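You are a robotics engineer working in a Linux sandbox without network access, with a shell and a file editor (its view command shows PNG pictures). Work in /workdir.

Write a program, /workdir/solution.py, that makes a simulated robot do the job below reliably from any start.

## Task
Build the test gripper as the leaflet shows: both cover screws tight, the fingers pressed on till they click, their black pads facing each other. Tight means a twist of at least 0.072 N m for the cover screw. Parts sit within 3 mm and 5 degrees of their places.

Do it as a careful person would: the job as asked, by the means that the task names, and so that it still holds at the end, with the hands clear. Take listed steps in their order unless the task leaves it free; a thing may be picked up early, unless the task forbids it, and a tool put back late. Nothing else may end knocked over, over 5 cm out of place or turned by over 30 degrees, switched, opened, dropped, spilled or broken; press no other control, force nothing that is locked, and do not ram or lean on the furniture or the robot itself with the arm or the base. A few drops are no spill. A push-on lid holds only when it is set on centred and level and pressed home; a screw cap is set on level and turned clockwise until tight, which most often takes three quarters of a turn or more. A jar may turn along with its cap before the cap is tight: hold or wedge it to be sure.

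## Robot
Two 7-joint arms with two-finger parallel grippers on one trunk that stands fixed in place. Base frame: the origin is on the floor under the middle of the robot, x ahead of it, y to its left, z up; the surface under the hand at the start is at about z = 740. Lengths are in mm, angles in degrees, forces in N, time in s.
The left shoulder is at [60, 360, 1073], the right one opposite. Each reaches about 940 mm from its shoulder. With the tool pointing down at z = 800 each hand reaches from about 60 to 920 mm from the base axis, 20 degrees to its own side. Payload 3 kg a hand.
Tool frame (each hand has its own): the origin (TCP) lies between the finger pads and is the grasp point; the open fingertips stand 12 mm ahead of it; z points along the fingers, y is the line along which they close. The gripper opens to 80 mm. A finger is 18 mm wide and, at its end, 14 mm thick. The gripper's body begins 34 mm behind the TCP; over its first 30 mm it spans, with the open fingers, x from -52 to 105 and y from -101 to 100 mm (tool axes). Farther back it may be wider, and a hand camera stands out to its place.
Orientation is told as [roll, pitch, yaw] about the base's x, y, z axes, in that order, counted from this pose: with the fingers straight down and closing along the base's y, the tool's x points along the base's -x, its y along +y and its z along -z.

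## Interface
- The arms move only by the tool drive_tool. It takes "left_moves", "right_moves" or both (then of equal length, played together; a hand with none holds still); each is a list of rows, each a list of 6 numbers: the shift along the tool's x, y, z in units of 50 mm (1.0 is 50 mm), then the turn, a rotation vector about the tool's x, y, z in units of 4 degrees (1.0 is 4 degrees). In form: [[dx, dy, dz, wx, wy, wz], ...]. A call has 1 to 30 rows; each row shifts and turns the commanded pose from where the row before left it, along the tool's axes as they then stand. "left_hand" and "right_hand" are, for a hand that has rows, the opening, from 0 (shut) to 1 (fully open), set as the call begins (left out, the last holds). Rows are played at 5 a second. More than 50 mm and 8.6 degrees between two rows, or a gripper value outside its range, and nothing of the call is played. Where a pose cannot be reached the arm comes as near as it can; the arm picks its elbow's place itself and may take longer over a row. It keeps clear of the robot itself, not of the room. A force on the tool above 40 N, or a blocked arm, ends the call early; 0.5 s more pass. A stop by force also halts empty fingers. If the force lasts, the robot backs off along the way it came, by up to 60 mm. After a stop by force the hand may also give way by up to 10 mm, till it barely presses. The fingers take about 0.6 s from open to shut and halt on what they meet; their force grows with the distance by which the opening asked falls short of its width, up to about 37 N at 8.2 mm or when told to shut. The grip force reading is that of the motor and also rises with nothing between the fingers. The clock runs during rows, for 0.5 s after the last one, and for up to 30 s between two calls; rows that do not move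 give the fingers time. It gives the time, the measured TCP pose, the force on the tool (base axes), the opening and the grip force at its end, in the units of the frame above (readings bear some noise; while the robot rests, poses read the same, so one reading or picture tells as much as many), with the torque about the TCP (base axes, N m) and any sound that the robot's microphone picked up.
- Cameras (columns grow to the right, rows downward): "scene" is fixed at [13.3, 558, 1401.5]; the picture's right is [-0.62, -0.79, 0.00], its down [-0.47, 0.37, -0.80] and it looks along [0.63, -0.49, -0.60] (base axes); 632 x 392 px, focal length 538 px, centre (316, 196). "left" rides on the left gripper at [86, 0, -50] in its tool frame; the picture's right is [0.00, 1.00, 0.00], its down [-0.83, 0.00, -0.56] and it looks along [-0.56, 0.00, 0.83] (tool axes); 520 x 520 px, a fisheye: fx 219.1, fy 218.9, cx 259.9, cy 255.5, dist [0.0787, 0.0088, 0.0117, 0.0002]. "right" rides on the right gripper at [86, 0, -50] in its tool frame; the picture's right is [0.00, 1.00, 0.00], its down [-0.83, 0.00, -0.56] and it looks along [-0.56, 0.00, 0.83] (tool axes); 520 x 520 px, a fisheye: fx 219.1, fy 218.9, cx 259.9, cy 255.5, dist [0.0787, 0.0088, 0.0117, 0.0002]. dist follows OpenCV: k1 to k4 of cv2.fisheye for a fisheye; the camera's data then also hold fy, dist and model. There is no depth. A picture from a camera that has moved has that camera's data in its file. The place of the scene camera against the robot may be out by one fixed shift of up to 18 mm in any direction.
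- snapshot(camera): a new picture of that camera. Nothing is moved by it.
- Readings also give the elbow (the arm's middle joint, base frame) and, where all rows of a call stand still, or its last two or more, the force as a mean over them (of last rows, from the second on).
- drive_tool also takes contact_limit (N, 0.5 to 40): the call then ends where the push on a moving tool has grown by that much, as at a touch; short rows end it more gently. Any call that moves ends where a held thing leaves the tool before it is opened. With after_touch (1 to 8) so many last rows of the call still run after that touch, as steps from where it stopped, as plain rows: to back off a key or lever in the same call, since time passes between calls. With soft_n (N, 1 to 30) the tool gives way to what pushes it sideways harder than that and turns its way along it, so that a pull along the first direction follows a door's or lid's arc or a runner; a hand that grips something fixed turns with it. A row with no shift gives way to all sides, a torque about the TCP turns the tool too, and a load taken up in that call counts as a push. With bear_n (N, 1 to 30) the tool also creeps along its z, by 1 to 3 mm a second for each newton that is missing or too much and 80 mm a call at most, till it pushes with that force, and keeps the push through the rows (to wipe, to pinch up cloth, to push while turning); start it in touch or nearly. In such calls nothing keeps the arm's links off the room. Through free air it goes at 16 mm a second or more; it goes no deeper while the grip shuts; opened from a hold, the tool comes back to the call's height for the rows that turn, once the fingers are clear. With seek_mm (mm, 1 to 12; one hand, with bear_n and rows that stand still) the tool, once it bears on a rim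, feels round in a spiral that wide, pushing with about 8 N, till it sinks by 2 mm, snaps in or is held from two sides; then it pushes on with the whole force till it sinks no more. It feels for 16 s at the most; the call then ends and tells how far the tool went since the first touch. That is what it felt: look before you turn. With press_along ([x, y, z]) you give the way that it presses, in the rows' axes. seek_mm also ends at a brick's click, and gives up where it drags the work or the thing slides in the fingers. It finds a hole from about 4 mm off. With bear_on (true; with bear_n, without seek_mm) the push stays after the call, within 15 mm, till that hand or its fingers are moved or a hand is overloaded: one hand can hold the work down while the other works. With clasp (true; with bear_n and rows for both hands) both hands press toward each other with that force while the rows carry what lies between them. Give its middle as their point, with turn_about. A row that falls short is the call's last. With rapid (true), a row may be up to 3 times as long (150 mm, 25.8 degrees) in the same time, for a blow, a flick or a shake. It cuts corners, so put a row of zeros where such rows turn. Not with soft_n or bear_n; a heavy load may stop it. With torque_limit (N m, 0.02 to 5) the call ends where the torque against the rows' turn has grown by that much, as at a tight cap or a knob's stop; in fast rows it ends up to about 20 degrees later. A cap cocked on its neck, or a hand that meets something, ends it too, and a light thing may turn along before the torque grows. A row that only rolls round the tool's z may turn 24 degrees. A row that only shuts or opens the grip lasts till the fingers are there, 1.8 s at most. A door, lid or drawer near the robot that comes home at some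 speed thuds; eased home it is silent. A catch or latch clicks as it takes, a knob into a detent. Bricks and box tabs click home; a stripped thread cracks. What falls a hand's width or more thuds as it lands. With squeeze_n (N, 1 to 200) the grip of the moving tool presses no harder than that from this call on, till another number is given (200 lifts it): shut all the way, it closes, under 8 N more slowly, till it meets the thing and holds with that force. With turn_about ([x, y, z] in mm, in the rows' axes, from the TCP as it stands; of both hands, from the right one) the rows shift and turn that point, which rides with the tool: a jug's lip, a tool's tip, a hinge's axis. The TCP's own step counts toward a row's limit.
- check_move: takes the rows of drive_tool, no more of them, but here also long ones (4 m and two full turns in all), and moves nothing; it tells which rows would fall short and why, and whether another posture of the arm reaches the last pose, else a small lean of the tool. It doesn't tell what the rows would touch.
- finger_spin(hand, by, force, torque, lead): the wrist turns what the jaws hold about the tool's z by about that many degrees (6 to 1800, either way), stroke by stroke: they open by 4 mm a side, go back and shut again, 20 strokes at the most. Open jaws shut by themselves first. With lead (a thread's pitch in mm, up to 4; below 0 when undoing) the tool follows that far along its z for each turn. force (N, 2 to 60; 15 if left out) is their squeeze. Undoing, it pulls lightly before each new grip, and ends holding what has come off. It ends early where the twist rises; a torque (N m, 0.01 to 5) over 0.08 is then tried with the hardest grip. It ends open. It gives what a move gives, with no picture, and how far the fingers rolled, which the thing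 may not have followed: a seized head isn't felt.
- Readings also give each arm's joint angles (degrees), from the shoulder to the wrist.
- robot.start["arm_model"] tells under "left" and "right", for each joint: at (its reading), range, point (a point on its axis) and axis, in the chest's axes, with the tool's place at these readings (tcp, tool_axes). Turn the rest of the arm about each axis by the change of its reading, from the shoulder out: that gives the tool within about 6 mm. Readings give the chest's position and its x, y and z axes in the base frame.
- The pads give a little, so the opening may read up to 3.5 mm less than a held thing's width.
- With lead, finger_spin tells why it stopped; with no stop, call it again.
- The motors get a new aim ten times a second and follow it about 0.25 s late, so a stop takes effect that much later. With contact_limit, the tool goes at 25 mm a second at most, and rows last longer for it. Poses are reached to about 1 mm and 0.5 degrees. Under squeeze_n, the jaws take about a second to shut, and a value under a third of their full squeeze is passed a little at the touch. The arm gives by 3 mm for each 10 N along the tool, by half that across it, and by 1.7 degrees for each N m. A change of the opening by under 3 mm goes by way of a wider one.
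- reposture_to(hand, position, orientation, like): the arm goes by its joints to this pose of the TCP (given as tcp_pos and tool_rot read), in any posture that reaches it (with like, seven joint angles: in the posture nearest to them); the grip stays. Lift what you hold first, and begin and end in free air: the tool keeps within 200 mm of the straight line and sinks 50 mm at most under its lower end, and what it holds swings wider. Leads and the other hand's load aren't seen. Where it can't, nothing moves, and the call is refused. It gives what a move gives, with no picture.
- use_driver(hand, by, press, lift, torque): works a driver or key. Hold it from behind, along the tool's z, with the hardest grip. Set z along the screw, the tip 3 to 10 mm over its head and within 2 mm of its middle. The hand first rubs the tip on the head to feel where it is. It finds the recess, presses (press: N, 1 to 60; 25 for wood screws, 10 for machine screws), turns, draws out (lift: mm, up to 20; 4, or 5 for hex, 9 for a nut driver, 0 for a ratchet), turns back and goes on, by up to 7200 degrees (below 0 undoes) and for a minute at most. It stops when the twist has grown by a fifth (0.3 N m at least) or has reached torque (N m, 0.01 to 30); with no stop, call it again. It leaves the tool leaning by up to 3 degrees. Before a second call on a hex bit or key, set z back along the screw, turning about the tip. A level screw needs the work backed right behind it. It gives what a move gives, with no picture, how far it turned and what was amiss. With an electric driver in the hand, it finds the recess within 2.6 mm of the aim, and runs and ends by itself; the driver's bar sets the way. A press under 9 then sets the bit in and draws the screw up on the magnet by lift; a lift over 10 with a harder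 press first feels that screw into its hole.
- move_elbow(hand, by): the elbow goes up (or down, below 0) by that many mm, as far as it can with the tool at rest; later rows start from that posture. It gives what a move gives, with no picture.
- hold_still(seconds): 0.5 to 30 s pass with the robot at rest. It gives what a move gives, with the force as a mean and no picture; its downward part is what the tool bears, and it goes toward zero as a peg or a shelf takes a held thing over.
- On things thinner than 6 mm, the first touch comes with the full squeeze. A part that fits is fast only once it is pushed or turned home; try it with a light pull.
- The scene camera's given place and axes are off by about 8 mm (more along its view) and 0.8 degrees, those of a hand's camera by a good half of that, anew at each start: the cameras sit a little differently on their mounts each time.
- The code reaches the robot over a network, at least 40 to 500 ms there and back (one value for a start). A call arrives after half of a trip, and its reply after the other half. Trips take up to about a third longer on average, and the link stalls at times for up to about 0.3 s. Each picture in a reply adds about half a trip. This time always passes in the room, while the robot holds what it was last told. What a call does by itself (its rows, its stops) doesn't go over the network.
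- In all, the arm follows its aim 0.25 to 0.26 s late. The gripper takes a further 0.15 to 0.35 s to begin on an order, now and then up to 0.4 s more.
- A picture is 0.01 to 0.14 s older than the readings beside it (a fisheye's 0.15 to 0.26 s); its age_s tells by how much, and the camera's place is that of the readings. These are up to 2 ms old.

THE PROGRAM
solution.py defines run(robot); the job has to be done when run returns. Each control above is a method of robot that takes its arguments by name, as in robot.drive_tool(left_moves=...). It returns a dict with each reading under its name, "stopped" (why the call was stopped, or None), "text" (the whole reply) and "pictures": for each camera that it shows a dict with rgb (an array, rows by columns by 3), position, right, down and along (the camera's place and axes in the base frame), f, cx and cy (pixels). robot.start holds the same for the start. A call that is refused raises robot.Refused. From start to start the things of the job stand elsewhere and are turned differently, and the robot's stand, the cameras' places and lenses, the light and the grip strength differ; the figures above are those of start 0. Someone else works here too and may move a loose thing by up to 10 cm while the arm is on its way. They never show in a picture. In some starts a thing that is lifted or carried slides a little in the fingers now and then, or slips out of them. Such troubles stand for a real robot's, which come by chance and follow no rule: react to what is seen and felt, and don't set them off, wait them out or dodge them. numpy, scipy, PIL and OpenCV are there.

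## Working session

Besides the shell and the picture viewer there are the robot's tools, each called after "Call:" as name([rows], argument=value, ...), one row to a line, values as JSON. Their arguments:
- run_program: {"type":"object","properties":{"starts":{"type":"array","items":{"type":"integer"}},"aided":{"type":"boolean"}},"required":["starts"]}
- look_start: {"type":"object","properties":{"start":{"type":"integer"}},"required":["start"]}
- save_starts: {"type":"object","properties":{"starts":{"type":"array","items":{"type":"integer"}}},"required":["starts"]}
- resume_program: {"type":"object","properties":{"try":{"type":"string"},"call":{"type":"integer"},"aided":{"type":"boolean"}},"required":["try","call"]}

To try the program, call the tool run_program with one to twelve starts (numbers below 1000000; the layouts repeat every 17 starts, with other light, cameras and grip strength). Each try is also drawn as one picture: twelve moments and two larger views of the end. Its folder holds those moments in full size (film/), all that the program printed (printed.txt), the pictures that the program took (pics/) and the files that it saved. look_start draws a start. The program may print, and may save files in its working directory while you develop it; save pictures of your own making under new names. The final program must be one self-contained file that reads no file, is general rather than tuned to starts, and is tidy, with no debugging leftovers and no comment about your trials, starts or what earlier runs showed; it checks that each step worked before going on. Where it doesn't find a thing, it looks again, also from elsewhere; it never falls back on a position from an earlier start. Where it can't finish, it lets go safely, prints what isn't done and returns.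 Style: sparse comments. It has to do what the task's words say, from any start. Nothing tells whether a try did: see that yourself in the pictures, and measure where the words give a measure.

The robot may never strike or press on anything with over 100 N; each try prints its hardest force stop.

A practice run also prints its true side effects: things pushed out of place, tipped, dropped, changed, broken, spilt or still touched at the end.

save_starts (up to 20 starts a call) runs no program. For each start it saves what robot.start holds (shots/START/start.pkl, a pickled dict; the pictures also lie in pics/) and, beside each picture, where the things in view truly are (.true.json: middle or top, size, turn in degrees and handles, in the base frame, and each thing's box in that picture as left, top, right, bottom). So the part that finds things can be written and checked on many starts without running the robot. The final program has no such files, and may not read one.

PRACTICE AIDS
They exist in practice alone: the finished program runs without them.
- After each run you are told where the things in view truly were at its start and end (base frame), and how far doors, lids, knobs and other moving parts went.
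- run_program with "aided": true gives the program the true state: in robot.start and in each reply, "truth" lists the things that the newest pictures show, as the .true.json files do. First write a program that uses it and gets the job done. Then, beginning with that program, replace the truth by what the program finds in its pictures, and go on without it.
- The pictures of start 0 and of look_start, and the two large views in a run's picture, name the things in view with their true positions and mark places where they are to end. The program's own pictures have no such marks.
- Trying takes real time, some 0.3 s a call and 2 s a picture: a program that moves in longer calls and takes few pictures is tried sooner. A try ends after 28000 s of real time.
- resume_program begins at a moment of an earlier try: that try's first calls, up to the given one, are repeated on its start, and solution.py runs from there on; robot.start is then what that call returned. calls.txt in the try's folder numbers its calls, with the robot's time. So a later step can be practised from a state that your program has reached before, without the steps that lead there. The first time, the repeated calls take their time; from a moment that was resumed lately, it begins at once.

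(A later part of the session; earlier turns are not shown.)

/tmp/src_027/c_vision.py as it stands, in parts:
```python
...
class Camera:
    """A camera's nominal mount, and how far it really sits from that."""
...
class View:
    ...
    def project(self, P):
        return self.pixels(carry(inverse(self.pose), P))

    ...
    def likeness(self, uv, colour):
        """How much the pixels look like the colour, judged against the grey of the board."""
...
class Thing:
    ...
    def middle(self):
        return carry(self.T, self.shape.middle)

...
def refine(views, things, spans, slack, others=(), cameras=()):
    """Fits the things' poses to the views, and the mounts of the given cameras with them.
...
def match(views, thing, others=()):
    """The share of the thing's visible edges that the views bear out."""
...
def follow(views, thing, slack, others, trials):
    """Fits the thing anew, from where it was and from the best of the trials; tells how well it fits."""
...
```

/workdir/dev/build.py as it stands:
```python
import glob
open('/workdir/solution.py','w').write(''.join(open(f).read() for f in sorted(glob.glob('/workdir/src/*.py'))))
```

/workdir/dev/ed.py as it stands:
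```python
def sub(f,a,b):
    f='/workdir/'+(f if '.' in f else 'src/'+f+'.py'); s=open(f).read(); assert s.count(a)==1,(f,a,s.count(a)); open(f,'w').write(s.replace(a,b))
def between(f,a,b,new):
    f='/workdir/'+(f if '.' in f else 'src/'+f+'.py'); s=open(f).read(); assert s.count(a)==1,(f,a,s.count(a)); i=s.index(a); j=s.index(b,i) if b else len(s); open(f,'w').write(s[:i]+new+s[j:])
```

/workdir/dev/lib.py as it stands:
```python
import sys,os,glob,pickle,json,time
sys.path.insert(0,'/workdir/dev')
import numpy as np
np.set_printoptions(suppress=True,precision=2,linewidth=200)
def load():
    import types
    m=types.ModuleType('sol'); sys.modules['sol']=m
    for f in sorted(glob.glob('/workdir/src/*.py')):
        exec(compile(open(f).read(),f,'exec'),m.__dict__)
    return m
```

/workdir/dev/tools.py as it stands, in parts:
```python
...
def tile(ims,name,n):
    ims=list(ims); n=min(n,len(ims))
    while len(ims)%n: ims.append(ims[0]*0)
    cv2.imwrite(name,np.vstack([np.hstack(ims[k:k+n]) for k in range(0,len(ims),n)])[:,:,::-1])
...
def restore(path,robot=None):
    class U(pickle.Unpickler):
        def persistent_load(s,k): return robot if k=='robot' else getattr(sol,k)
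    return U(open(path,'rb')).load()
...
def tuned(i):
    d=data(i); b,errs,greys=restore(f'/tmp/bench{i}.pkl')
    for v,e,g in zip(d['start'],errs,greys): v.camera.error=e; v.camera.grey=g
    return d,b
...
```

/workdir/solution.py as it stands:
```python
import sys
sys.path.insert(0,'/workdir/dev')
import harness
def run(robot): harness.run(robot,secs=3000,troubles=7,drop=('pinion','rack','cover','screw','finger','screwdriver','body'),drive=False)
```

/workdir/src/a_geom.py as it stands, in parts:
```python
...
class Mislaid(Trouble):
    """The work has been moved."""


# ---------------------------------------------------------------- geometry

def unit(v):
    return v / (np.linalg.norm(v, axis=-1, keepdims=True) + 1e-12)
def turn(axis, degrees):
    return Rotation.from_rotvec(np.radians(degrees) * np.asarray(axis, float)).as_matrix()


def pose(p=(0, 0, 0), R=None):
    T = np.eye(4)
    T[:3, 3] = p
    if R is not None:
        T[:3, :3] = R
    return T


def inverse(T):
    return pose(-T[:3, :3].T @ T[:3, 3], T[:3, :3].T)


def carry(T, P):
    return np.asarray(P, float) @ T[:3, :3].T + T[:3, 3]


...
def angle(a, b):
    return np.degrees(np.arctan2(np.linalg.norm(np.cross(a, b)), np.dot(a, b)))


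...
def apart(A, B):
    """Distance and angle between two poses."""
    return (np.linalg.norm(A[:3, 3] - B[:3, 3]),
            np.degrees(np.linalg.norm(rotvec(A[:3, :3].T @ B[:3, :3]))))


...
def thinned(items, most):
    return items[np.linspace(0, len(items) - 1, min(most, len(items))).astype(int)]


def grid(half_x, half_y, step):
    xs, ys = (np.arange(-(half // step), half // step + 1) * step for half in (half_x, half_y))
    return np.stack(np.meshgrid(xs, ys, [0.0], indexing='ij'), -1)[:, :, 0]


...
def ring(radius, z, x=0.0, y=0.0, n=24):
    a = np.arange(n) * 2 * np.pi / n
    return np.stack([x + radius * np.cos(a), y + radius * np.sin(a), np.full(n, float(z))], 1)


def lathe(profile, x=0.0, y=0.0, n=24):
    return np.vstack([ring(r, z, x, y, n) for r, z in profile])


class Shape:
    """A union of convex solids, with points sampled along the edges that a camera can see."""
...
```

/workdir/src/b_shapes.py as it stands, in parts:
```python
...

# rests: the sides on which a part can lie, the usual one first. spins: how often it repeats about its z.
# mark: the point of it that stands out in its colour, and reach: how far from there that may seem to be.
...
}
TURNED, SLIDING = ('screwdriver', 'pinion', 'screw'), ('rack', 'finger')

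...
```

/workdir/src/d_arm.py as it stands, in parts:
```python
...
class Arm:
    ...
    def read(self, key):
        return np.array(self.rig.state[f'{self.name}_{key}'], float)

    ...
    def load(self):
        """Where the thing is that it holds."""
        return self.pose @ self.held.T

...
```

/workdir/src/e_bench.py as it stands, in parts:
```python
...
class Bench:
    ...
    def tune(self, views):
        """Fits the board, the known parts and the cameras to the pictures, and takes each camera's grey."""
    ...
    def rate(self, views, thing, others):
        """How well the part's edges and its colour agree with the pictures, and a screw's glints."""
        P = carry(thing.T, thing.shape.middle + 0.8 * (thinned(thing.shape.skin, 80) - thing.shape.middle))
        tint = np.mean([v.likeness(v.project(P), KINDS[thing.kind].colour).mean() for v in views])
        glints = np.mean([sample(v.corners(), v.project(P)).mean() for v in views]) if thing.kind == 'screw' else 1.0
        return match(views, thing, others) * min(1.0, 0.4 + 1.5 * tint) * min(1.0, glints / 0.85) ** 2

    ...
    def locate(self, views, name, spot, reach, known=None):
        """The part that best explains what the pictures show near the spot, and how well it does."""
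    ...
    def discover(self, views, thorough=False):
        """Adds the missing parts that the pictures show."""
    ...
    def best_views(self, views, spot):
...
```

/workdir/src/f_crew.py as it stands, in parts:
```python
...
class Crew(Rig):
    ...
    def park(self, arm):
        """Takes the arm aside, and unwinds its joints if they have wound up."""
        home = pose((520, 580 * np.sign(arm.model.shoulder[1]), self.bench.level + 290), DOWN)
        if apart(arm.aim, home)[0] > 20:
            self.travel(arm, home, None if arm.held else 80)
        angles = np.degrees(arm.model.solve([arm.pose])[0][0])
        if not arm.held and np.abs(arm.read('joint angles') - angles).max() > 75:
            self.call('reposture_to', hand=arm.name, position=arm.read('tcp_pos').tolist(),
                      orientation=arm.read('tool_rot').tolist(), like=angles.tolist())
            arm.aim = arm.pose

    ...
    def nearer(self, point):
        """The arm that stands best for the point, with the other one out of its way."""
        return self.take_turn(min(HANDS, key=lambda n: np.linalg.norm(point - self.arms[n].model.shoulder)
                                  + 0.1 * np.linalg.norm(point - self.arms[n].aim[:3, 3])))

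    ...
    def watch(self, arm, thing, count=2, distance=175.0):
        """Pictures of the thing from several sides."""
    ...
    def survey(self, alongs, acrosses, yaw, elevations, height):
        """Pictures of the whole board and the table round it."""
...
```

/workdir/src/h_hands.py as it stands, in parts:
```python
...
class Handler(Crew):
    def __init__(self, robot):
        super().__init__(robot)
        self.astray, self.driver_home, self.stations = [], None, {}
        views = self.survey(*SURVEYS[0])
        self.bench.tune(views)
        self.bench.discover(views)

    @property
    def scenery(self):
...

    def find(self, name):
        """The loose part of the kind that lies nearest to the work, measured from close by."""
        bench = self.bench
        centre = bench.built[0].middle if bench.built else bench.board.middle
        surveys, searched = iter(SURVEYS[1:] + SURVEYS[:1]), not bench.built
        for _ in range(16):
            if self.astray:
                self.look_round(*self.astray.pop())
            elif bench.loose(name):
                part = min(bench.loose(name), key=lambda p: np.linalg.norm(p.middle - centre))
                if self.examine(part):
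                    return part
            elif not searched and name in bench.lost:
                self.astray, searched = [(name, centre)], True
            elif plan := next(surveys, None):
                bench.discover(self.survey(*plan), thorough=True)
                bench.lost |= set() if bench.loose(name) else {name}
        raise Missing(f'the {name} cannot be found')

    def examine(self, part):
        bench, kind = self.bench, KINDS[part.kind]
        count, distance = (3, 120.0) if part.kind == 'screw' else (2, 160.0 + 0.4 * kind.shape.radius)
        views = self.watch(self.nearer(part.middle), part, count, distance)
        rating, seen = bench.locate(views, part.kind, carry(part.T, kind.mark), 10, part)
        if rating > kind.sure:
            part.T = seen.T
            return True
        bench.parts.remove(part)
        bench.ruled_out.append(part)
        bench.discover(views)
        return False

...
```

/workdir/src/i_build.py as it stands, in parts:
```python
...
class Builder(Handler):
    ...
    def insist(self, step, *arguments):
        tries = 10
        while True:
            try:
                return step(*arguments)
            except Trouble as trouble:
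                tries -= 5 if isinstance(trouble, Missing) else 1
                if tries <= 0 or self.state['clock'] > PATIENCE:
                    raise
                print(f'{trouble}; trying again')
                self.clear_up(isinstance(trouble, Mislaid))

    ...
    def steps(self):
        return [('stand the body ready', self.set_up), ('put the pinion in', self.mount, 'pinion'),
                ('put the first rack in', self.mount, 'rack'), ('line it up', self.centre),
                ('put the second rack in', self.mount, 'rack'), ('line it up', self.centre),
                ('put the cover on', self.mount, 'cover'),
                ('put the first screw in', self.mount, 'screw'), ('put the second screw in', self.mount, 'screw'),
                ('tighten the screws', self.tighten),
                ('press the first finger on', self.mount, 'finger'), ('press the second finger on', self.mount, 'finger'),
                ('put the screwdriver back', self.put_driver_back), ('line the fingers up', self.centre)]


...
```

View /tmp/s.png

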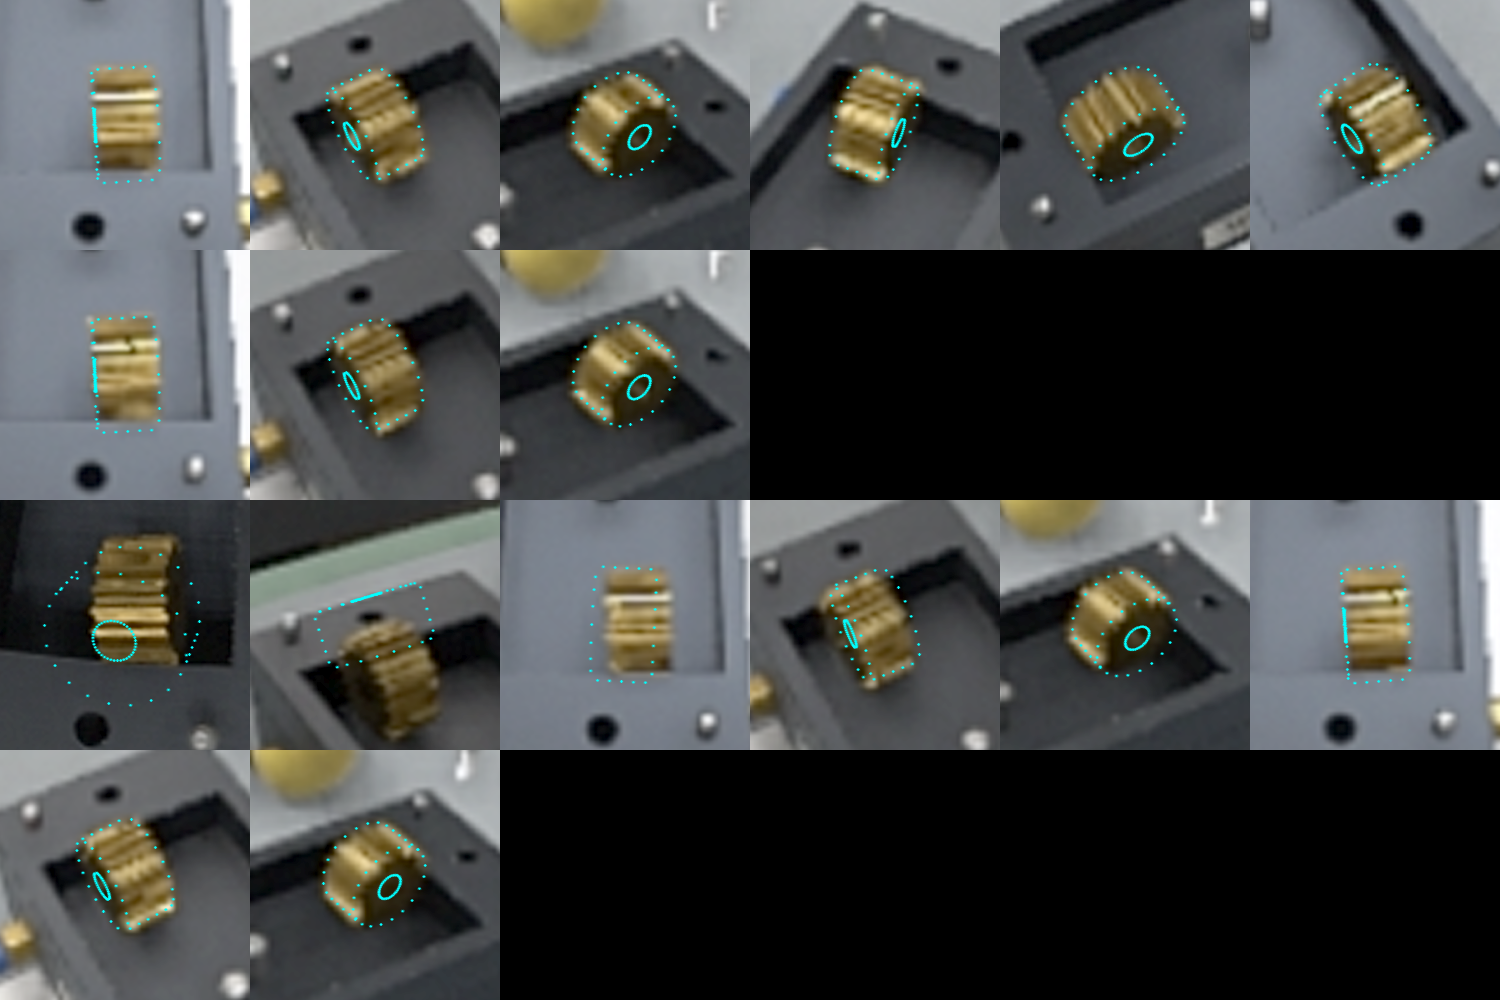

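```bash
cd /workdir/dev; export OMP_NUM_THREADS=1 OPENBLAS_NUM_THREADS=1; cat > /tmp/t.py <<'E'
from tools import *
D='../runs/031_start41/d/'
b,views,truth=restore(D+'0161_disc.pkl'); before=list(b.parts); b.discover(views,thorough=True); good=[p for p in b.parts if p not in before][0]
def tint(views,t):
    P=carry(t.T,t.shape.middle+0.8*(thinned(t.shape.skin,80)-t.shape.middle)); return [round(float(v.likeness(v.project(P),KINDS[t.kind].colour).mean()),2) for v in views]
for f in sorted(glob.glob(D+'*loc.pkl'))[:7]:
    b,views,name,spot,reach,skip,truth=restore(f)
    if name!='pinion': continue
    t=Thing('pinion',PINION,good.T); refine(views,[t],SPANS[2:],RESTING,[p for p in b.scenery if p is not skip])
    r,q=b.locate(views,name,spot,reach,skip)
    print(f[-12:],len(views),'right: %.2f'%b.rate(views,t,[p for p in b.scenery if p is not skip]),tint(views,t),t.middle.round(1),'| found %.2f'%r,tint(views,q),q.middle.round(1),'%.0f'%angle(q.T[:3,2],Z),flush=True)
E
PYTHONPATH=.:$PYTHONPATH timeout 550 python -u /tmp/t.py; cat t_close.py | head -30; ls ../runs/02[23]_*/data.pkl | wc -l; ls /tmp/bench*.pkl | wc -l
```

```text
0151_loc.pkl 3 right: 0.51 [0.81, 0.94, 0.98] [459.  -65.8 793.9] | found 0.41 [0.31, 0.56, 0.72] [466.  -62.2 793.8] 56
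0161_loc.pkl 3 right: 0.51 [0.98, 1.0, 0.91] [459.8 -66.  794. ] | found 0.49 [0.99, 0.99, 0.91] [459.8 -66.  794.2] 90
0339_loc.pkl 3 right: 0.46 [0.91, 0.94, 0.99] [459.4 -65.9 794. ] | found 0.38 [0.29, 0.62, 0.81] [466.9 -63.4 794.9] 63
0486_loc.pkl 2 right: 0.40 [0.82, 0.79] [459.3 -65.8 794.3] | found 0.19 [0.15, 0.04] [538.4 -91.1 769.6] 90
0527_loc.pkl 3 right: 0.50 [0.78, 0.93, 0.99] [458.7 -66.  793.9] | found 0.45 [0.75, 1.0, 0.98] [458.8 -66.  794.3] 90
0675_loc.pkl 2 right: 0.40 [0.91, 0.9] [459.3 -65.9 794.2] | found 0.24 [0.29, 0.31] [542.9 -92.3 774.6] 87
0716_loc.pkl 3 right: 0.45 [0.86, 0.95, 0.96] [459.4 -66.1 793.9] | found 0.41 [0.33, 0.53, 0.73] [466.  -62.3 793.9] 55
from t_find import *
kinds=sys.argv[1].split(','); O=[]; R={}
for i in map(int,sys.argv[2:]):
    d,b=tuned(i)
    for k,t,vs in d['close']:
        k='screwdriver' if k=='driver' else k
        if k not in kinds and kinds!=['all']: continue
        c=np.array(t['centre']); old=min((p for p in b.parts if p.kind==k),key=lambda p:np.linalg.norm(carry(p.T,p.shape.middle)-c))
        spot=carry(old.T,KINDS[k].mark) if np.linalg.norm(carry(old.T,old.shape.middle)-c)<12 else c
        r,p=b.locate(vs,k,spot+[2,-2,0],10,old); 
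        if p is None: print(i,k,'none'); continue
        e,dy,tilt,tt=compare(p,d['truth']); R.setdefault(k,[]).append(np.r_[r,e,dy if tt<45 else 0,tilt if tt==0 else 0])
        bad=np.linalg.norm(e*(1,1,k!='screwdriver'))>1.8 or (abs(dy)>3 and tt<45) or (abs(tilt-tt)>3 and k!='screwdriver') or r<.45
        if bad: print(i,k,c,'r %.2f'%r,'err',e.round(1),'dyaw %.0f tilt %.0f true %s'%(dy,tilt,tt))
        if bad or tt>45 and k!='screwdriver': O+=[(v,p) for v in vs]
for k,r in R.items(): r=np.array(r); print(k,'rating',np.percentile(r[:,0],[0,20,50]),'mean',r[:,1:].mean(0),'sd',r[:,1:].std(0))
if O: overlay(O[:32],'/tmp/c_%s.png'%kinds[0],8,240,pad=14)
17
17
```

```bash
cd /workdir/dev; export OMP_NUM_THREADS=1 OPENBLAS_NUM_THREADS=1; cat > /tmp/t.py <<'E'
from t_find import *
def tint(views,t):
    P=carry(t.T,t.shape.middle+0.8*(thinned(t.shape.skin,80)-t.shape.middle)); return np.mean([v.likeness(v.project(P),KINDS[t.kind].colour).mean() for v in views])
R={};S={}
for i in range(17):
    d,b=tuned(i)
    for k,t,vs in d['close']:
        if k in('pinion','cover','finger'):
            p=min((p for p in b.parts if p.kind==k),key=lambda p:np.linalg.norm(p.middle-t['centre']))
            S.setdefault(k,[]).append(tint(b.best_views(d['survey'],p.middle),p))
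            refine(vs,[p],SPANS,RESTING); R.setdefault(k,[]).append(tint(vs,p))
for k in R: print(k,np.sort(R[k]),np.sort(S[k]),sep='\n')
E
PYTHONPATH=.:$PYTHONPATH timeout 550 python -u /tmp/t.py
```

```text
finger
[0.65 0.69 0.7  0.7  0.72 0.72 0.75 0.76 0.77 0.77 0.78 0.8  0.81 0.82 0.82 0.83 0.83 0.86 0.86 0.87 0.87 0.88 0.88 0.91 0.92 0.98 1.   1.   1.   1.   1.   1.   1.   1.  ]
[0.53 0.63 0.63 0.67 0.67 0.68 0.72 0.72 0.75 0.75 0.75 0.79 0.81 0.81 0.81 0.86 0.87 0.87 0.88 0.9  0.9  0.91 0.93 0.93 0.95 0.96 0.96 0.96 0.97 0.99 0.99 1.   1.   1.  ]
pinion
[0.83 0.87 0.94 0.94 0.95 0.97 0.97 0.98 0.98 0.98 0.98 0.98 0.99 0.99 0.99 0.99 1.  ]
[0.63 0.66 0.8  0.86 0.88 0.92 0.94 0.94 0.95 0.95 0.96 0.97 0.98 0.98 0.98 0.98 0.99]
cover
[0.92 0.92 0.93 0.93 0.93 0.93 0.93 0.94 0.94 0.94 0.94 0.94 0.95 0.95 0.95 0.96 0.97]
[0.95 0.95 0.95 0.95 0.95 0.95 0.95 0.96 0.96 0.96 0.96 0.96 0.96 0.96 0.96 0.97 0.97]
```

```bash
cd /workdir/dev; cat > /tmp/e.py <<'E'
from ed import *
between('b_shapes','# rests: the sides','TURNED, SLIDING','''# tint: the share of it that shows its colour. rests: the sides on which it can lie, the usual one first.
# spins: how often it repeats about its z. mark: the point of it that stands out in its colour.
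# reach: how far from there that may seem to be. sure: how well close pictures must bear it out.
Kind = namedtuple('Kind', 'shape count colour tint rests spins mark reach sure')
KINDS = {
    'body': Kind(BODY, 1, 'dark', 0.4, [-Z], 2, (0, 0, -15), 48, 0.45),
    'cover': Kind(COVER, 1, 'red', 0.7, [-Z], 2, (0, 0, 3), 32, 0.45),
    'screwdriver': Kind(DRIVER, 1, 'yellow', 0.4, [(-1, 0, -0.05)], 1, (0, 0, 113), 16, 0.28),
    'finger': Kind(FINGER, 2, 'orange', 0.5, [-Z, -X, Y, -Y, (1, 0, -0.06), (-1, 0, 0.26)], 1, (0, 0, 16), 21, 0.42),
    'pinion': Kind(PINION, 1, 'yellow', 0.85, [-Z, -X], 24, (0, 0, 6), 10, 0.36),
    'rack': Kind(RACK, 2, 'steel', 0.4, [-Z, -X, (0, 0.84, 0.55), Y, -Y, (0.46, 0, 0.89)], 1, (12, 4, 8), 30, 0.42),
    'screw': Kind(SCREW, 2, 'steel', 0.4, [-Z, (-1, 0, -0.15), Z], 24, (0, 0, 11), 9, 0.25),
}
''')
sub('e_bench','''        tint = np.mean([v.likeness(v.project(P), KINDS[thing.kind].colour).mean() for v in views])
''','''        kind = KINDS[thing.kind]
        tint = np.mean([v.likeness(v.project(P), kind.colour).mean() for v in views]) / kind.tint
''')
sub('e_bench','min(1.0, 0.4 + 1.5 * tint)','min(1.0, 0.4 + 0.6 * tint)')
sub('h_hands','''        count, distance = (3, 120.0) if part.kind == 'screw' else (2, 160.0 + 0.4 * kind.shape.radius)
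        views = self.watch(self.nearer(part.middle), part, count, distance)
''','''        count, distance = (3, 120.0) if part.kind == 'screw' else (2, 160.0 + 0.4 * kind.shape.radius)
        views = self.watch(self.nearer(part.middle), part, count + (part.kind in bench.lost), distance)
''')
E
PYTHONPATH=.:$PYTHONPATH python /tmp/e.py; export OMP_NUM_THREADS=1 OPENBLAS_NUM_THREADS=1; (timeout 570 python -u t_find.py 0 1 2 3 4 5 6 7 8 > /tmp/o1 2>&1 & timeout 570 python -u t_find.py 9 10 11 12 13 14 15 16 > /tmp/o2 2>&1; wait); cat /tmp/o1 /tmp/o2
```

```text
== 0 board [-0.3 -0.3 -0.4] n 10 t 1.6 19.0
== 1 board [-0.  -0.3 -0.5] n 10 t 1.6 16.6
     screwdriver [ 477. -298.  760.] err [-2.1  0.9 -5. ] dyaw -1 tilt 85 true 0
     screw [ 724. -233.  743.] err [ 2.1 -4.3  0.4] dyaw 0 tilt 81 true 80
== 2 board [ 0.  -0.1 -0.6] n 10 t 1.9 16.4
     screwdriver [ 476. -326.  760.] err [-1.8  0.3 -5. ] dyaw -1 tilt 85 true 0
== 3 board [-0.2 -0.1 -0.5] n 10 t 1.7 12.5
     screwdriver [ 455. -274.  760.] err [-1.9  0.1 -4.8] dyaw -1 tilt 85 true 0
== 4 board [-0.5 -0.2 -0.5] n 10 t 1.8 12.0
     screwdriver [ 636. -283.  760.] err [-1.5  1.  -4.7] dyaw -1 tilt 85 true 0
== 5 board [-0.1 -0.4 -0.3] n 10 t 1.8 17.5
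== 6 board [-0.4 -0.7 -0.6] n 10 t 1.8 9.3
== 7 board [-0.3 -0.1 -0.4] n 10 t 1.9 11.4
== 8 board [-0.3  0.1 -0.5] n 10 t 1.8 10.4
== 9 board [-0.1 -0.7 -0.2] n 10 t 1.6 12.8
== 10 board [-0.3  0.1 -0.5] n 10 t 1.7 11.8
== 11 board [-0.5 -0.1 -0.4] n 10 t 1.7 16.4
     screw [ 754. -112.  758.] err [-2.7 -0.4 -0.7] dyaw 0 tilt 180 true 0
== 12 board [-0.1 -0.3 -0.4] n 10 t 1.7 20.6
== 13 board [-0.  -0.7 -0.5] n 10 t 1.9 14.7
     screwdriver [ 416. -194.  760.] err [-1.7  0.7 -4.9] dyaw -1 tilt 85 true 0
== 14 board [ 0.3 -0.2 -0.5] n 10 t 1.8 13.0
== 15 board [-0.2 -0.4 -0.4] n 10 t 1.8 15.1
     screwdriver [ 612. -211.  760.] err [-1.8  0.1 -4.7] dyaw -2 tilt 85 true 0
== 16 board [-0.4 -0.3 -0.5] n 10 t 1.8 10.6
```

```bash
cd /workdir/dev; cat > /tmp/e.py <<'E'
from ed import *
sub('h_hands','''        views = self.survey(*SURVEYS[0])
        self.bench.tune(views)
        self.bench.discover(views)

''','''
''')
sub('h_hands','''    def find(self, name):''','''    def take_stock(self):
        views = self.survey(*SURVEYS[0])
        self.bench.tune(views)
        self.bench.discover(views)

    def find(self, name):''')
sub('i_build','''        return [('stand the body ready', self.set_up), ('put the pinion in', self.mount, 'pinion'),
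''','''        return [('look the kit over', self.take_stock), ('stand the body ready', self.set_up),
                ('put the pinion in', self.mount, 'pinion'),
''')
sub('i_build','''            except Trouble as trouble:
                tries -=''','''            except FAULTS as trouble:
                tries -=''')
sub('i_build','''                return
            except Trouble as trouble:
                print(trouble)''','''                return
            except FAULTS as trouble:
                print(trouble)''')
sub('i_build','''    except Trouble as trouble:
        print(f'Gave up''','''    except FAULTS as trouble:
        print(f'Gave up''')
sub('a_geom','''    """The work has been moved."""
''','''    """The work has been moved."""


# A fit that degenerates ends in a ValueError; it is worth another try as well.
FAULTS = (Trouble, ValueError)
''')
E
PYTHONPATH=.:$PYTHONPATH python /tmp/e.py; python build.py; cd ..; python -c "
import ast,re,collections
s=open('solution.py').read(); t=ast.parse(s)
names=collections.Counter(re.findall(r'[A-Za-z_]\w*',s))
for n in ast.walk(t):
    if isinstance(n,(ast.FunctionDef,ast.ClassDef)) and names[n.name]<2: print('unused',n.name)
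    if isinstance(n,ast.Name) and isinstance(n.ctx,ast.Store) and names[n.id]<2: print('unused',n.id)
print(max(map(len,s.splitlines())),len(s.splitlines()))
"; python -c "import solution"; python -m pyflakes solution.py 2>&1 | head; grep -h "^.*end cpu" runs/028_*/log.txt
```

```text
unused run
unused __call__
132 1952
python3.13: No module named pyflakes
 870 1886 end cpu 74 wall 3023
 716 1386 end cpu 67 wall 2263
 709 1365 end cpu 68 wall 2315
 669 1352 end cpu 66 wall 2284
 913 1823 end cpu 86 wall 3205
```

Call:
run_program(starts=[102,104,106,109,111,113])

```text
start 102: the program ran to its end; ended at 1700 s after 894 calls; force stops 0; side effects: none; picture: runs/032_start102/film.png
truly, at the start (base frame, mm): gripper body middle [655.0, -81.0, 776.0], turned -180.0 degrees; pinion middle [698.0, 45.0, 755.0], turned -175.0 degrees; red cover middle [640.0, -230.0, 761.0], turned -90.0 degrees; jaw rack middle [477.0, 300.0, 763.0], turned -156.0 degrees; jaw rack middle [641.0, 134.0, 767.0], turned -160.0 degrees; gripper finger middle [634.0, 67.0, 783.0], turned -148.0 degrees; cover screw middle [430.0, -98.0, 759.0], turned 1.0 degrees; gripper finger middle [645.0, 314.0, 773.0], turned -7.0 degrees; cover screw middle [536.0, 55.0, 759.0], turned -106.0 degrees; kit screwdriver middle [470.0, -200.0, 765.0], turned -90.0 degrees; gripper kit board middle [545.0, -30.0, 749.0], turned -90.0 degrees; leaflet middle [884.0, -83.0, 873.0], turned -83.0 degrees
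truly, at the end (base frame, mm): gripper body middle [523.0, -24.0, 776.0], turned 180.0 degrees; red cover middle [522.0, -24.0, 799.0], turned 180.0 degrees; jaw rack middle [506.0, -24.0, 801.0], turned 0.0 degrees; gripper finger middle [556.0, -23.0, 836.0], turned 180.0 degrees; cover screw middle [466.0, -24.0, 797.0], turned -44.0 degrees; gripper finger middle [488.0, -24.0, 836.0], turned 0.0 degrees; cover screw middle [580.0, -24.0, 797.0], turned -178.0 degrees
The gripper is built.

start 104: the program ran to its end; ended at 1437 s after 733 calls; force stops 0; side effects: none; picture: runs/032_start104/film.png
truly, at the start (base frame, mm): gripper body middle [560.0, -131.0, 776.0], turned 121.0 degrees; pinion middle [500.0, 165.0, 749.0], turned 3.0 degrees; red cover middle [648.0, -353.0, 761.0], turned -89.0 degrees; jaw rack middle [606.0, 127.0, 767.0], turned -29.0 degrees; jaw rack middle [723.0, -158.0, 762.0], turned 112.0 degrees; gripper finger middle [633.0, -1.0, 783.0], turned 137.0 degrees; cover screw middle [534.0, -287.0, 759.0], turned 48.0 degrees; gripper finger middle [754.0, 70.0, 751.0], turned -92.0 degrees; kit screwdriver middle [478.0, -326.0, 765.0], turned -89.0 degrees; gripper kit board middle [550.0, -155.0, 749.0], turned -89.0 degrees
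truly, at the end (base frame, mm): gripper body middle [474.0, -66.0, 776.0], turned -178.0 degrees; red cover middle [474.0, -66.0, 799.0], turned 2.0 degrees; gripper finger middle [507.0, -64.0, 836.0], turned -178.0 degrees; cover screw middle [531.0, -63.0, 797.0], turned 10.0 degrees; gripper finger middle [441.0, -67.0, 836.0], turned 2.0 degrees; kit screwdriver middle [481.0, -328.0, 765.0], turned -89.0 degrees
The gripper is built.

start 106: the program ran to its end; ended at 1883 s after 960 calls; force stops 0; side effects: none; picture: runs/032_start106/film.png
truly, at the start (base frame, mm): gripper body middle [756.0, -113.0, 776.0], turned -90.0 degrees; pinion middle [686.0, -21.0, 755.0], turned -105.0 degrees; red cover middle [808.0, -312.0, 761.0], turned -90.0 degrees; jaw rack middle [650.0, -115.0, 767.0], turned -42.0 degrees; jaw rack middle [765.0, 2.0, 767.0], turned 105.0 degrees; gripper finger middle [863.0, 45.0, 783.0], turned 0.0 degrees; cover screw middle [794.0, -206.0, 759.0], turned 95.0 degrees; gripper finger middle [559.0, 38.0, 783.0], turned -37.0 degrees; cover screw middle [830.0, -86.0, 759.0], turned -71.0 degrees; kit screwdriver middle [637.0, -284.0, 765.0], turned -90.0 degrees; gripper kit board middle [711.0, -113.0, 749.0], turned -90.0 degrees
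truly, at the end (base frame, mm): gripper body middle [611.0, 108.0, 776.0], turned -60.0 degrees; red cover middle [611.0, 108.0, 799.0], turned -60.0 degrees; jaw rack middle [618.0, 94.0, 801.0], turned 120.0 degrees; gripper finger middle [627.0, 79.0, 836.0], turned 120.0 degrees; cover screw middle [583.0, 157.0, 797.0], turned 46.0 degrees; gripper finger middle [594.0, 138.0, 836.0], turned -60.0 degrees; kit screwdriver middle [640.0, -285.0, 765.0], turned -91.0 degrees
the pinion is not where it was; trying again
The gripper is built.

start 109: the program ran to its end; ended at 1825 s after 893 calls; force stops 0; side effects: none; picture: runs/032_start109/film.png
truly, at the start (base frame, mm): gripper body middle [471.0, -71.0, 776.0], turned 6.0 degrees; pinion middle [608.0, 41.0, 755.0], turned 25.0 degrees; red cover middle [590.0, -280.0, 761.0], turned -90.0 degrees; jaw rack middle [392.0, 44.0, 767.0], turned 116.0 degrees; jaw rack middle [499.0, 257.0, 757.0], turned -22.0 degrees; gripper finger middle [582.0, 210.0, 783.0], turned -12.0 degrees; cover screw middle [371.0, -139.0, 759.0], turned -132.0 degrees; gripper finger middle [672.0, 150.0, 773.0], turned 172.0 degrees; cover screw middle [606.0, -119.0, 759.0], turned 145.0 degrees; kit screwdriver middle [420.0, -250.0, 765.0], turned -90.0 degrees; gripper kit board middle [495.0, -80.0, 749.0], turned -90.0 degrees; leaflet middle [850.0, -81.0, 873.0], turned -88.0 degrees
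truly, at the end (base frame, mm): gripper body middle [494.0, -60.0, 776.0], turned 0.0 degrees; red cover middle [494.0, -60.0, 799.0], turned 0.0 degrees; gripper finger middle [461.0, -60.0, 836.0], turned 0.0 degrees; cover screw middle [437.0, -60.0, 797.0], turned 180.0 degrees; gripper finger middle [527.0, -60.0, 836.0], turned 180.0 degrees; cover screw middle [551.0, -60.0, 797.0], turned 106.0 degrees
the screwdriver has slipped out; trying again
The gripper is built.

start 111: the program ran to its end; ended at 1735 s after 891 calls; force stops 0; side effects: none; picture: runs/032_start111/film.png
truly, at the start (base frame, mm): gripper body middle [631.0, -73.0, 776.0], turned 66.0 degrees; pinion middle [387.0, 117.0, 755.0], turned 132.0 degrees; red cover middle [583.0, -248.0, 761.0], turned -89.0 degrees; jaw rack middle [396.0, -7.0, 767.0], turned -135.0 degrees; jaw rack middle [584.0, 78.0, 767.0], turned 138.0 degrees; gripper finger middle [511.0, 300.0, 773.0], turned 132.0 degrees; cover screw middle [665.0, -248.0, 749.0], turned 80.0 degrees; gripper finger middle [577.0, 310.0, 751.0], turned 60.0 degrees; cover screw middle [364.0, -82.0, 759.0], turned 148.0 degrees; kit screwdriver middle [413.0, -220.0, 765.0], turned -89.0 degrees; gripper kit board middle [486.0, -49.0, 749.0], turned -89.0 degrees; leaflet middle [852.0, 44.0, 873.0], turned -90.0 degrees
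truly, at the end (base frame, mm): gripper body middle [513.0, -57.0, 776.0], turned 36.0 degrees; red cover middle [513.0, -57.0, 799.0], turned -144.0 degrees; jaw rack middle [525.0, -47.0, 801.0], turned -144.0 degrees; gripper finger middle [540.0, -37.0, 836.0], turned -144.0 degrees; cover screw middle [467.0, -91.0, 797.0], turned 57.0 degrees; gripper finger middle [485.0, -77.0, 836.0], turned 36.0 degrees
the right arm did not get there: stopped in row 2 (right hand): the held thing left the tool; the commanded pose is now the measured one; trying again
The gripper is built.

start 113: the program ran to its end; ended at 1536 s after 778 calls; force stops 0; side effects: none; picture: runs/032_start113/film.png
truly, at the start (base frame, mm): gripper body middle [507.0, 86.0, 776.0], turned -103.0 degrees; pinion middle [578.0, -97.0, 755.0], turned -65.0 degrees; red cover middle [701.0, -266.0, 761.0], turned -91.0 degrees; jaw rack middle [715.0, 262.0, 764.0], turned 65.0 degrees; jaw rack middle [769.0, -41.0, 767.0], turned -40.0 degrees; gripper finger middle [766.0, 30.0, 783.0], turned 179.0 degrees; cover screw middle [757.0, -112.0, 759.0], turned 176.0 degrees; gripper finger middle [606.0, 234.0, 783.0], turned 73.0 degrees; cover screw middle [590.0, 11.0, 759.0], turned -36.0 degrees; kit screwdriver middle [532.0, -234.0, 765.0], turned -91.0 degrees; gripper kit board middle [609.0, -65.0, 749.0], turned -91.0 degrees
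truly, at the end (base frame, mm): gripper body middle [512.0, 61.0, 776.0], turned -120.0 degrees; red cover middle [512.0, 61.0, 799.0], turned -120.0 degrees; jaw rack middle [504.0, 48.0, 801.0], turned 59.0 degrees; gripper finger middle [529.0, 90.0, 836.0], turned -120.0 degrees; cover screw middle [540.0, 111.0, 797.0], turned 117.0 degrees; gripper finger middle [495.0, 32.0, 836.0], turned 60.0 degrees; cover screw middle [483.0, 12.0, 797.0], turned -136.0 degrees
the pinion is not where it was; trying again
The gripper is built.
```

```bash
cd /workdir; cp solution.py dev/solution_v032.py; ls runs/032_start102 runs/032_start102/film
head -c 1200 runs/032_start109/calls.txt; grep -c . runs/032_start109/calls.txt
```

```text
runs/032_start102:
calls.txt
film
film.png
pics
printed.txt
solution.py

runs/032_start102/film:
00_0s.png
01_47s.png
02_97s.png
03_143s.png
04_199s.png
05_320s.png
06_445s.png
07_793s.png
08_954s.png
09_1173s.png
10_1493s.png
11_1700s.png
1 3.9 s drive_tool
2 6.2 s drive_tool
3 7.4 s hold_still
4 7.6 s snapshot
5 9.8 s drive_tool
6 11.0 s hold_still
7 11.2 s snapshot
8 13.4 s drive_tool
9 14.6 s hold_still
10 14.8 s snapshot
11 16.9 s drive_tool
12 18.1 s hold_still
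13 18.3 s snapshot
14 21.3 s drive_tool
15 23.8 s drive_tool
16 25.1 s hold_still
17 25.3 s snapshot
18 27.4 s drive_tool
19 28.6 s hold_still
20 28.8 s snapshot
21 31.0 s drive_tool
22 32.2 s hold_still
23 32.4 s snapshot
24 34.6 s drive_tool
25 35.8 s hold_still
26 36.0 s snapshot
27 50.4 s drive_tool
28 51.6 s hold_still
29 51.8 s snapshot
30 57.0 s drive_tool
31 58.2 s hold_still
32 58.4 s snapshot
33 63.0 s drive_tool
34 64.1 s hold_still
35 64.3 s snapshot
36 66.4 s drive_tool
37 67.3 s drive_tool
38 68.2 s drive_tool
39 69.2 s drive_tool
40 70.1 s drive_tool
41 71.0 s drive_tool
42 72.2 s drive_tool
43 73.1 s drive_tool
44 74.0 s drive_tool
45 75.7 s drive_tool
46 77.2 s drive_tool
47 78.7 s drive_tool
48 80.4 s drive_tool
49 81.9 s drive_tool
50 83.4 s drive_tool
51 85.0 s drive_tool
52 86.5 s drive_tool
53 87.5 s drive_tool
54 88.8 s drive_tool
55 90.0 s hold_still
56 90.2 s snapshot
57 95.7 s drive_tool
58 96.9 s hold_still
59 97.1 s snapshot
6893
```

View /workdir/runs/032_start109/film.png

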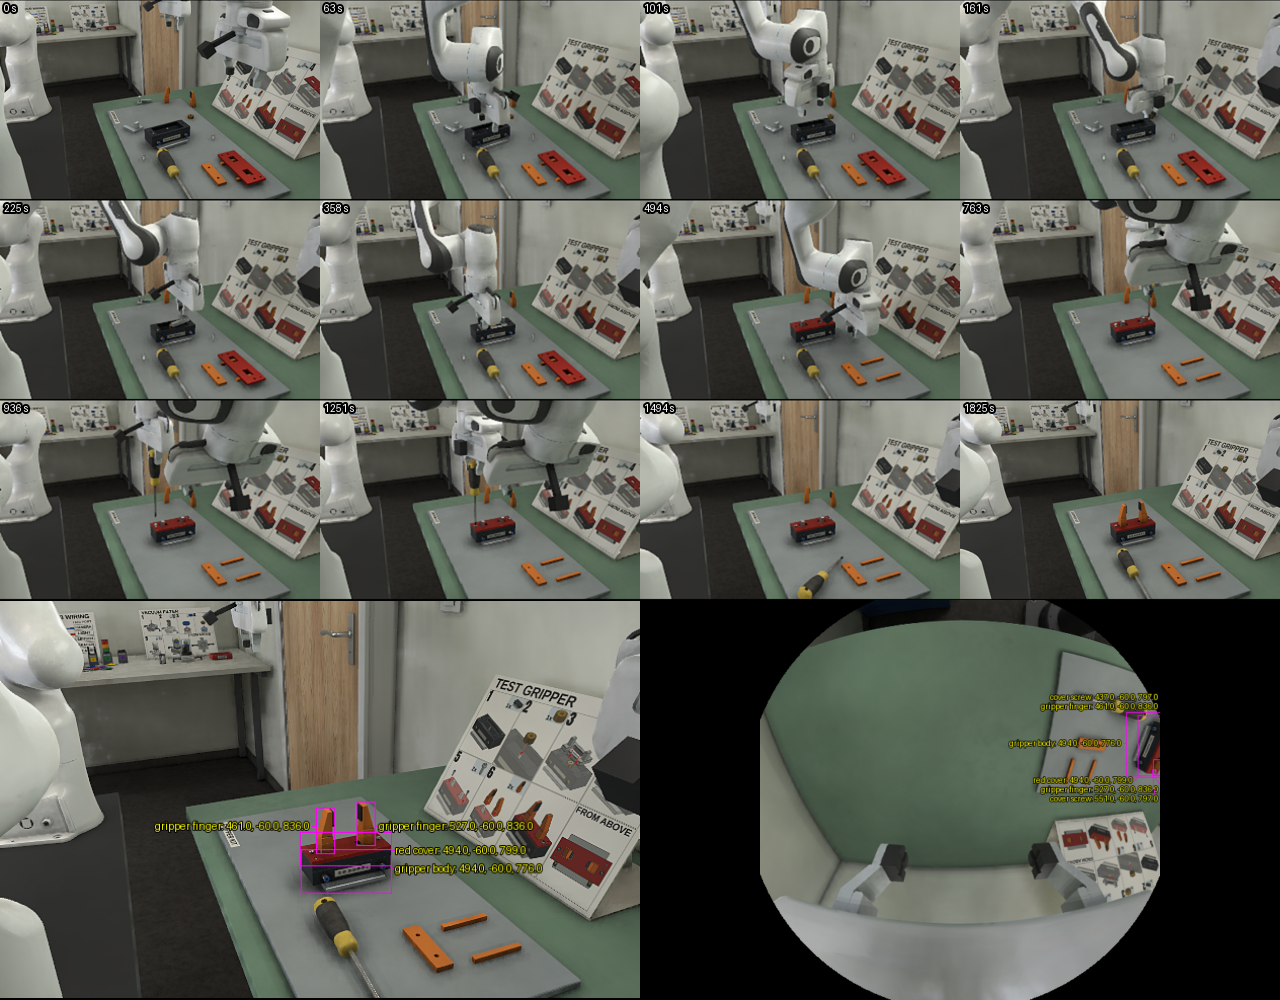

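```bash
cd /workdir; grep -n -v -E "^[0-9]+ [0-9.]+ s (drive_tool|hold_still|snapshot)$" runs/032_start104/calls.txt | head -30 | cut -c1-260; ls runs/032_start104/pics | tail -12; cat runs/032_start104/printed.txt
```

```text
75:75 120.5 s move_elbow
382:382 588.4 s move_elbow
384:384 592.2 s move_elbow
424:424 700.7 s use_driver
438:438 768.8 s use_driver
453:453 838.4 s use_driver
467:467 874.0 s use_driver
479:479 902.0 s use_driver
499:499 986.6 s use_driver
503:503 991.5 s move_elbow
515:515 1063.8 s use_driver
530:530 1101.5 s use_driver
545:545 1137.2 s use_driver
678:678 1341.1 s move_elbow
680:680 1345.0 s move_elbow
768_right.json
768_right.png
771_right.json
771_right.png
775_right.json
775_right.png
779_right.json
779_right.png
782_right.json
782_right.png
785_right.json
785_right.png
The gripper is built.
```

```bash
cd /workdir/dev; cat ../runs/032_start104/pics/785_right.json | head -c 700; echo; cat > verify.py <<'E'
"""verify.py RUN:x,y,yaw ...  Measures the finished work in a try's last close pictures."""
from tools import *
def views_of(run,n=3):
    out=[]
    for f in sorted(glob.glob(run+'/pics/*_*t.png'),key=lambda f:int(os.path.basename(f).split('_')[0]))[-n:]:
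        j=json.load(open(f[:-3]+'json')); j['rgb']=cv2.imread(f)[:,:,::-1].copy()
        R=Rotation.from_matrix(np.stack([j[k] for k in('right','down','along')],1)).as_matrix()
        far={h:pose((0,0,-5000)) for h in HANDS}; out.append(View(j,Camera('x',pose(j['position'],R)),far,dict(left=80,right=80)))
    return out
ims=[]
for arg in sys.argv[1:]:
    run,p=arg.split(':'); x,y,yaw=map(float,p.split(',')); run=glob.glob('/workdir/runs/*_start'+run)[-1]; W=pose((x,y,796),turn(Z,yaw)); vs=views_of(run)
    fingers=[Thing('finger',FINGER,W@T) for T in PLACES['finger']]
    for v in vs:
        c=Thing('cover',COVER,W); follow([v],c,(8,8,8,2,2,2),fingers,[(W,(grid(12,12,2)[:,:,None]+np.arange(-8,9,4)[:,None]*Z).reshape(-1,3))])
        v.told=W@inverse(c.T)@v.told
    cover=Thing('cover',COVER,W); text=[]
    for T in PLACES['screw']:
        zs=np.arange(-7,1.1,.5); m=[match(vs,Thing('screw',Shape([lathe([(4.5,14),(4.5,16.5),(3.5,18)],n=16)],[(ring(2.1,18,n=12),Z)],step=1.),W@T@pose((0,0,z))),fingers) for z in zs]
        text.append('head gap %.1f (m %.2f)'%(3+zs[np.argmax(m)]+2,max(m)))
    for f,T in zip(fingers,PLACES['finger']):
        r=follow(vs,f,(4,4,4,3,3,3),fingers+[cover],[(f.T,grid(4,4,1).reshape(-1,3))]); text.append('finger off %s %.1f deg (m %.2f)'%((inverse(W@T)@f.T)[:3,3].round(1),apart(W@T,f.T)[1],r))
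    print(run[14:],'|',' | '.join(text))
    for v in vs:
        c=v.project(carry(W,(0,0,20))); s=2.0; m=cv2.warpAffine(v.rgb,np.array([[s,0,210-s*c[0]],[0,s,150-s*c[1]]]),(420,300),flags=cv2.INTER_CUBIC)
        m=np.ascontiguousarray((255*(m/255.)**0.75).astype(np.uint8)[::-1,::-1]); cv2.putText(m,run.split('start')[1],(4,16),0,.55,(255,255,0),1,cv2.LINE_AA); ims.append(m)
tile(ims,'/tmp/s.png',3)
E
export OMP_NUM_THREADS=1; python verify.py 102:522,-24,180 104:474,-66,2 106:611,108,-60 109:494,-60,0 111:513,-57,36 113:512,61,-120
```

```text
{"position": [420.6, -159.4, 965.8], "right": [-0.8662, 0.4997, -0.0063], "down": [0.4104, 0.7185, 0.5615], "along": [0.2851, 0.4838, -0.8275], "f": 219.1, "cx": 259.9, "cy": 255.5, "fy": 218.9, "dist": [0.0787, 0.0088, 0.0117, 0.0002], "model": "fisheye", "age_s": 0.22}
032_start102 | head gap 2.5 (m 0.58) | head gap 2.0 (m 0.55) | finger off [ 0.  -0.1  1.3] 1.8 deg (m 0.49) | finger off [-1.  -0.5  1.3] 2.2 deg (m 0.48)
032_start104 | head gap 1.0 (m 0.70) | head gap 1.5 (m 0.57) | finger off [-0.7 -0.8  0.8] 0.9 deg (m 0.61) | finger off [ 0.7 -0.7  0.1] 1.4 deg (m 0.60)
032_start106 | head gap 0.5 (m 0.60) | head gap 2.0 (m 0.62) | finger off [-0.4 -0.3  1.1] 1.0 deg (m 0.49) | finger off [-0.3  0.3  0.2] 1.2 deg (m 0.54)
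032_start109 | head gap 2.0 (m 0.68) | head gap 2.5 (m 0.65) | finger off [0.1 0.3 0. ] 1.2 deg (m 0.63) | finger off [ 0.3 -0.4 -0.1] 0.8 deg (m 0.58)
032_start111 | head gap 3.0 (m 0.68) | head gap 0.5 (m 0.65) | finger off [-0.4 -0.7  1.3] 1.1 deg (m 0.61) | finger off [-0.1 -0.1  1.5] 0.6 deg (m 0.71)
032_start113 | head gap 1.5 (m 0.63) | head gap 2.0 (m 0.63) | finger off [0.1 0.  0.7] 1.3 deg (m 0.70) | finger off [-0.1 -0.3  0.8] 1.5 deg (m 0.66)
```

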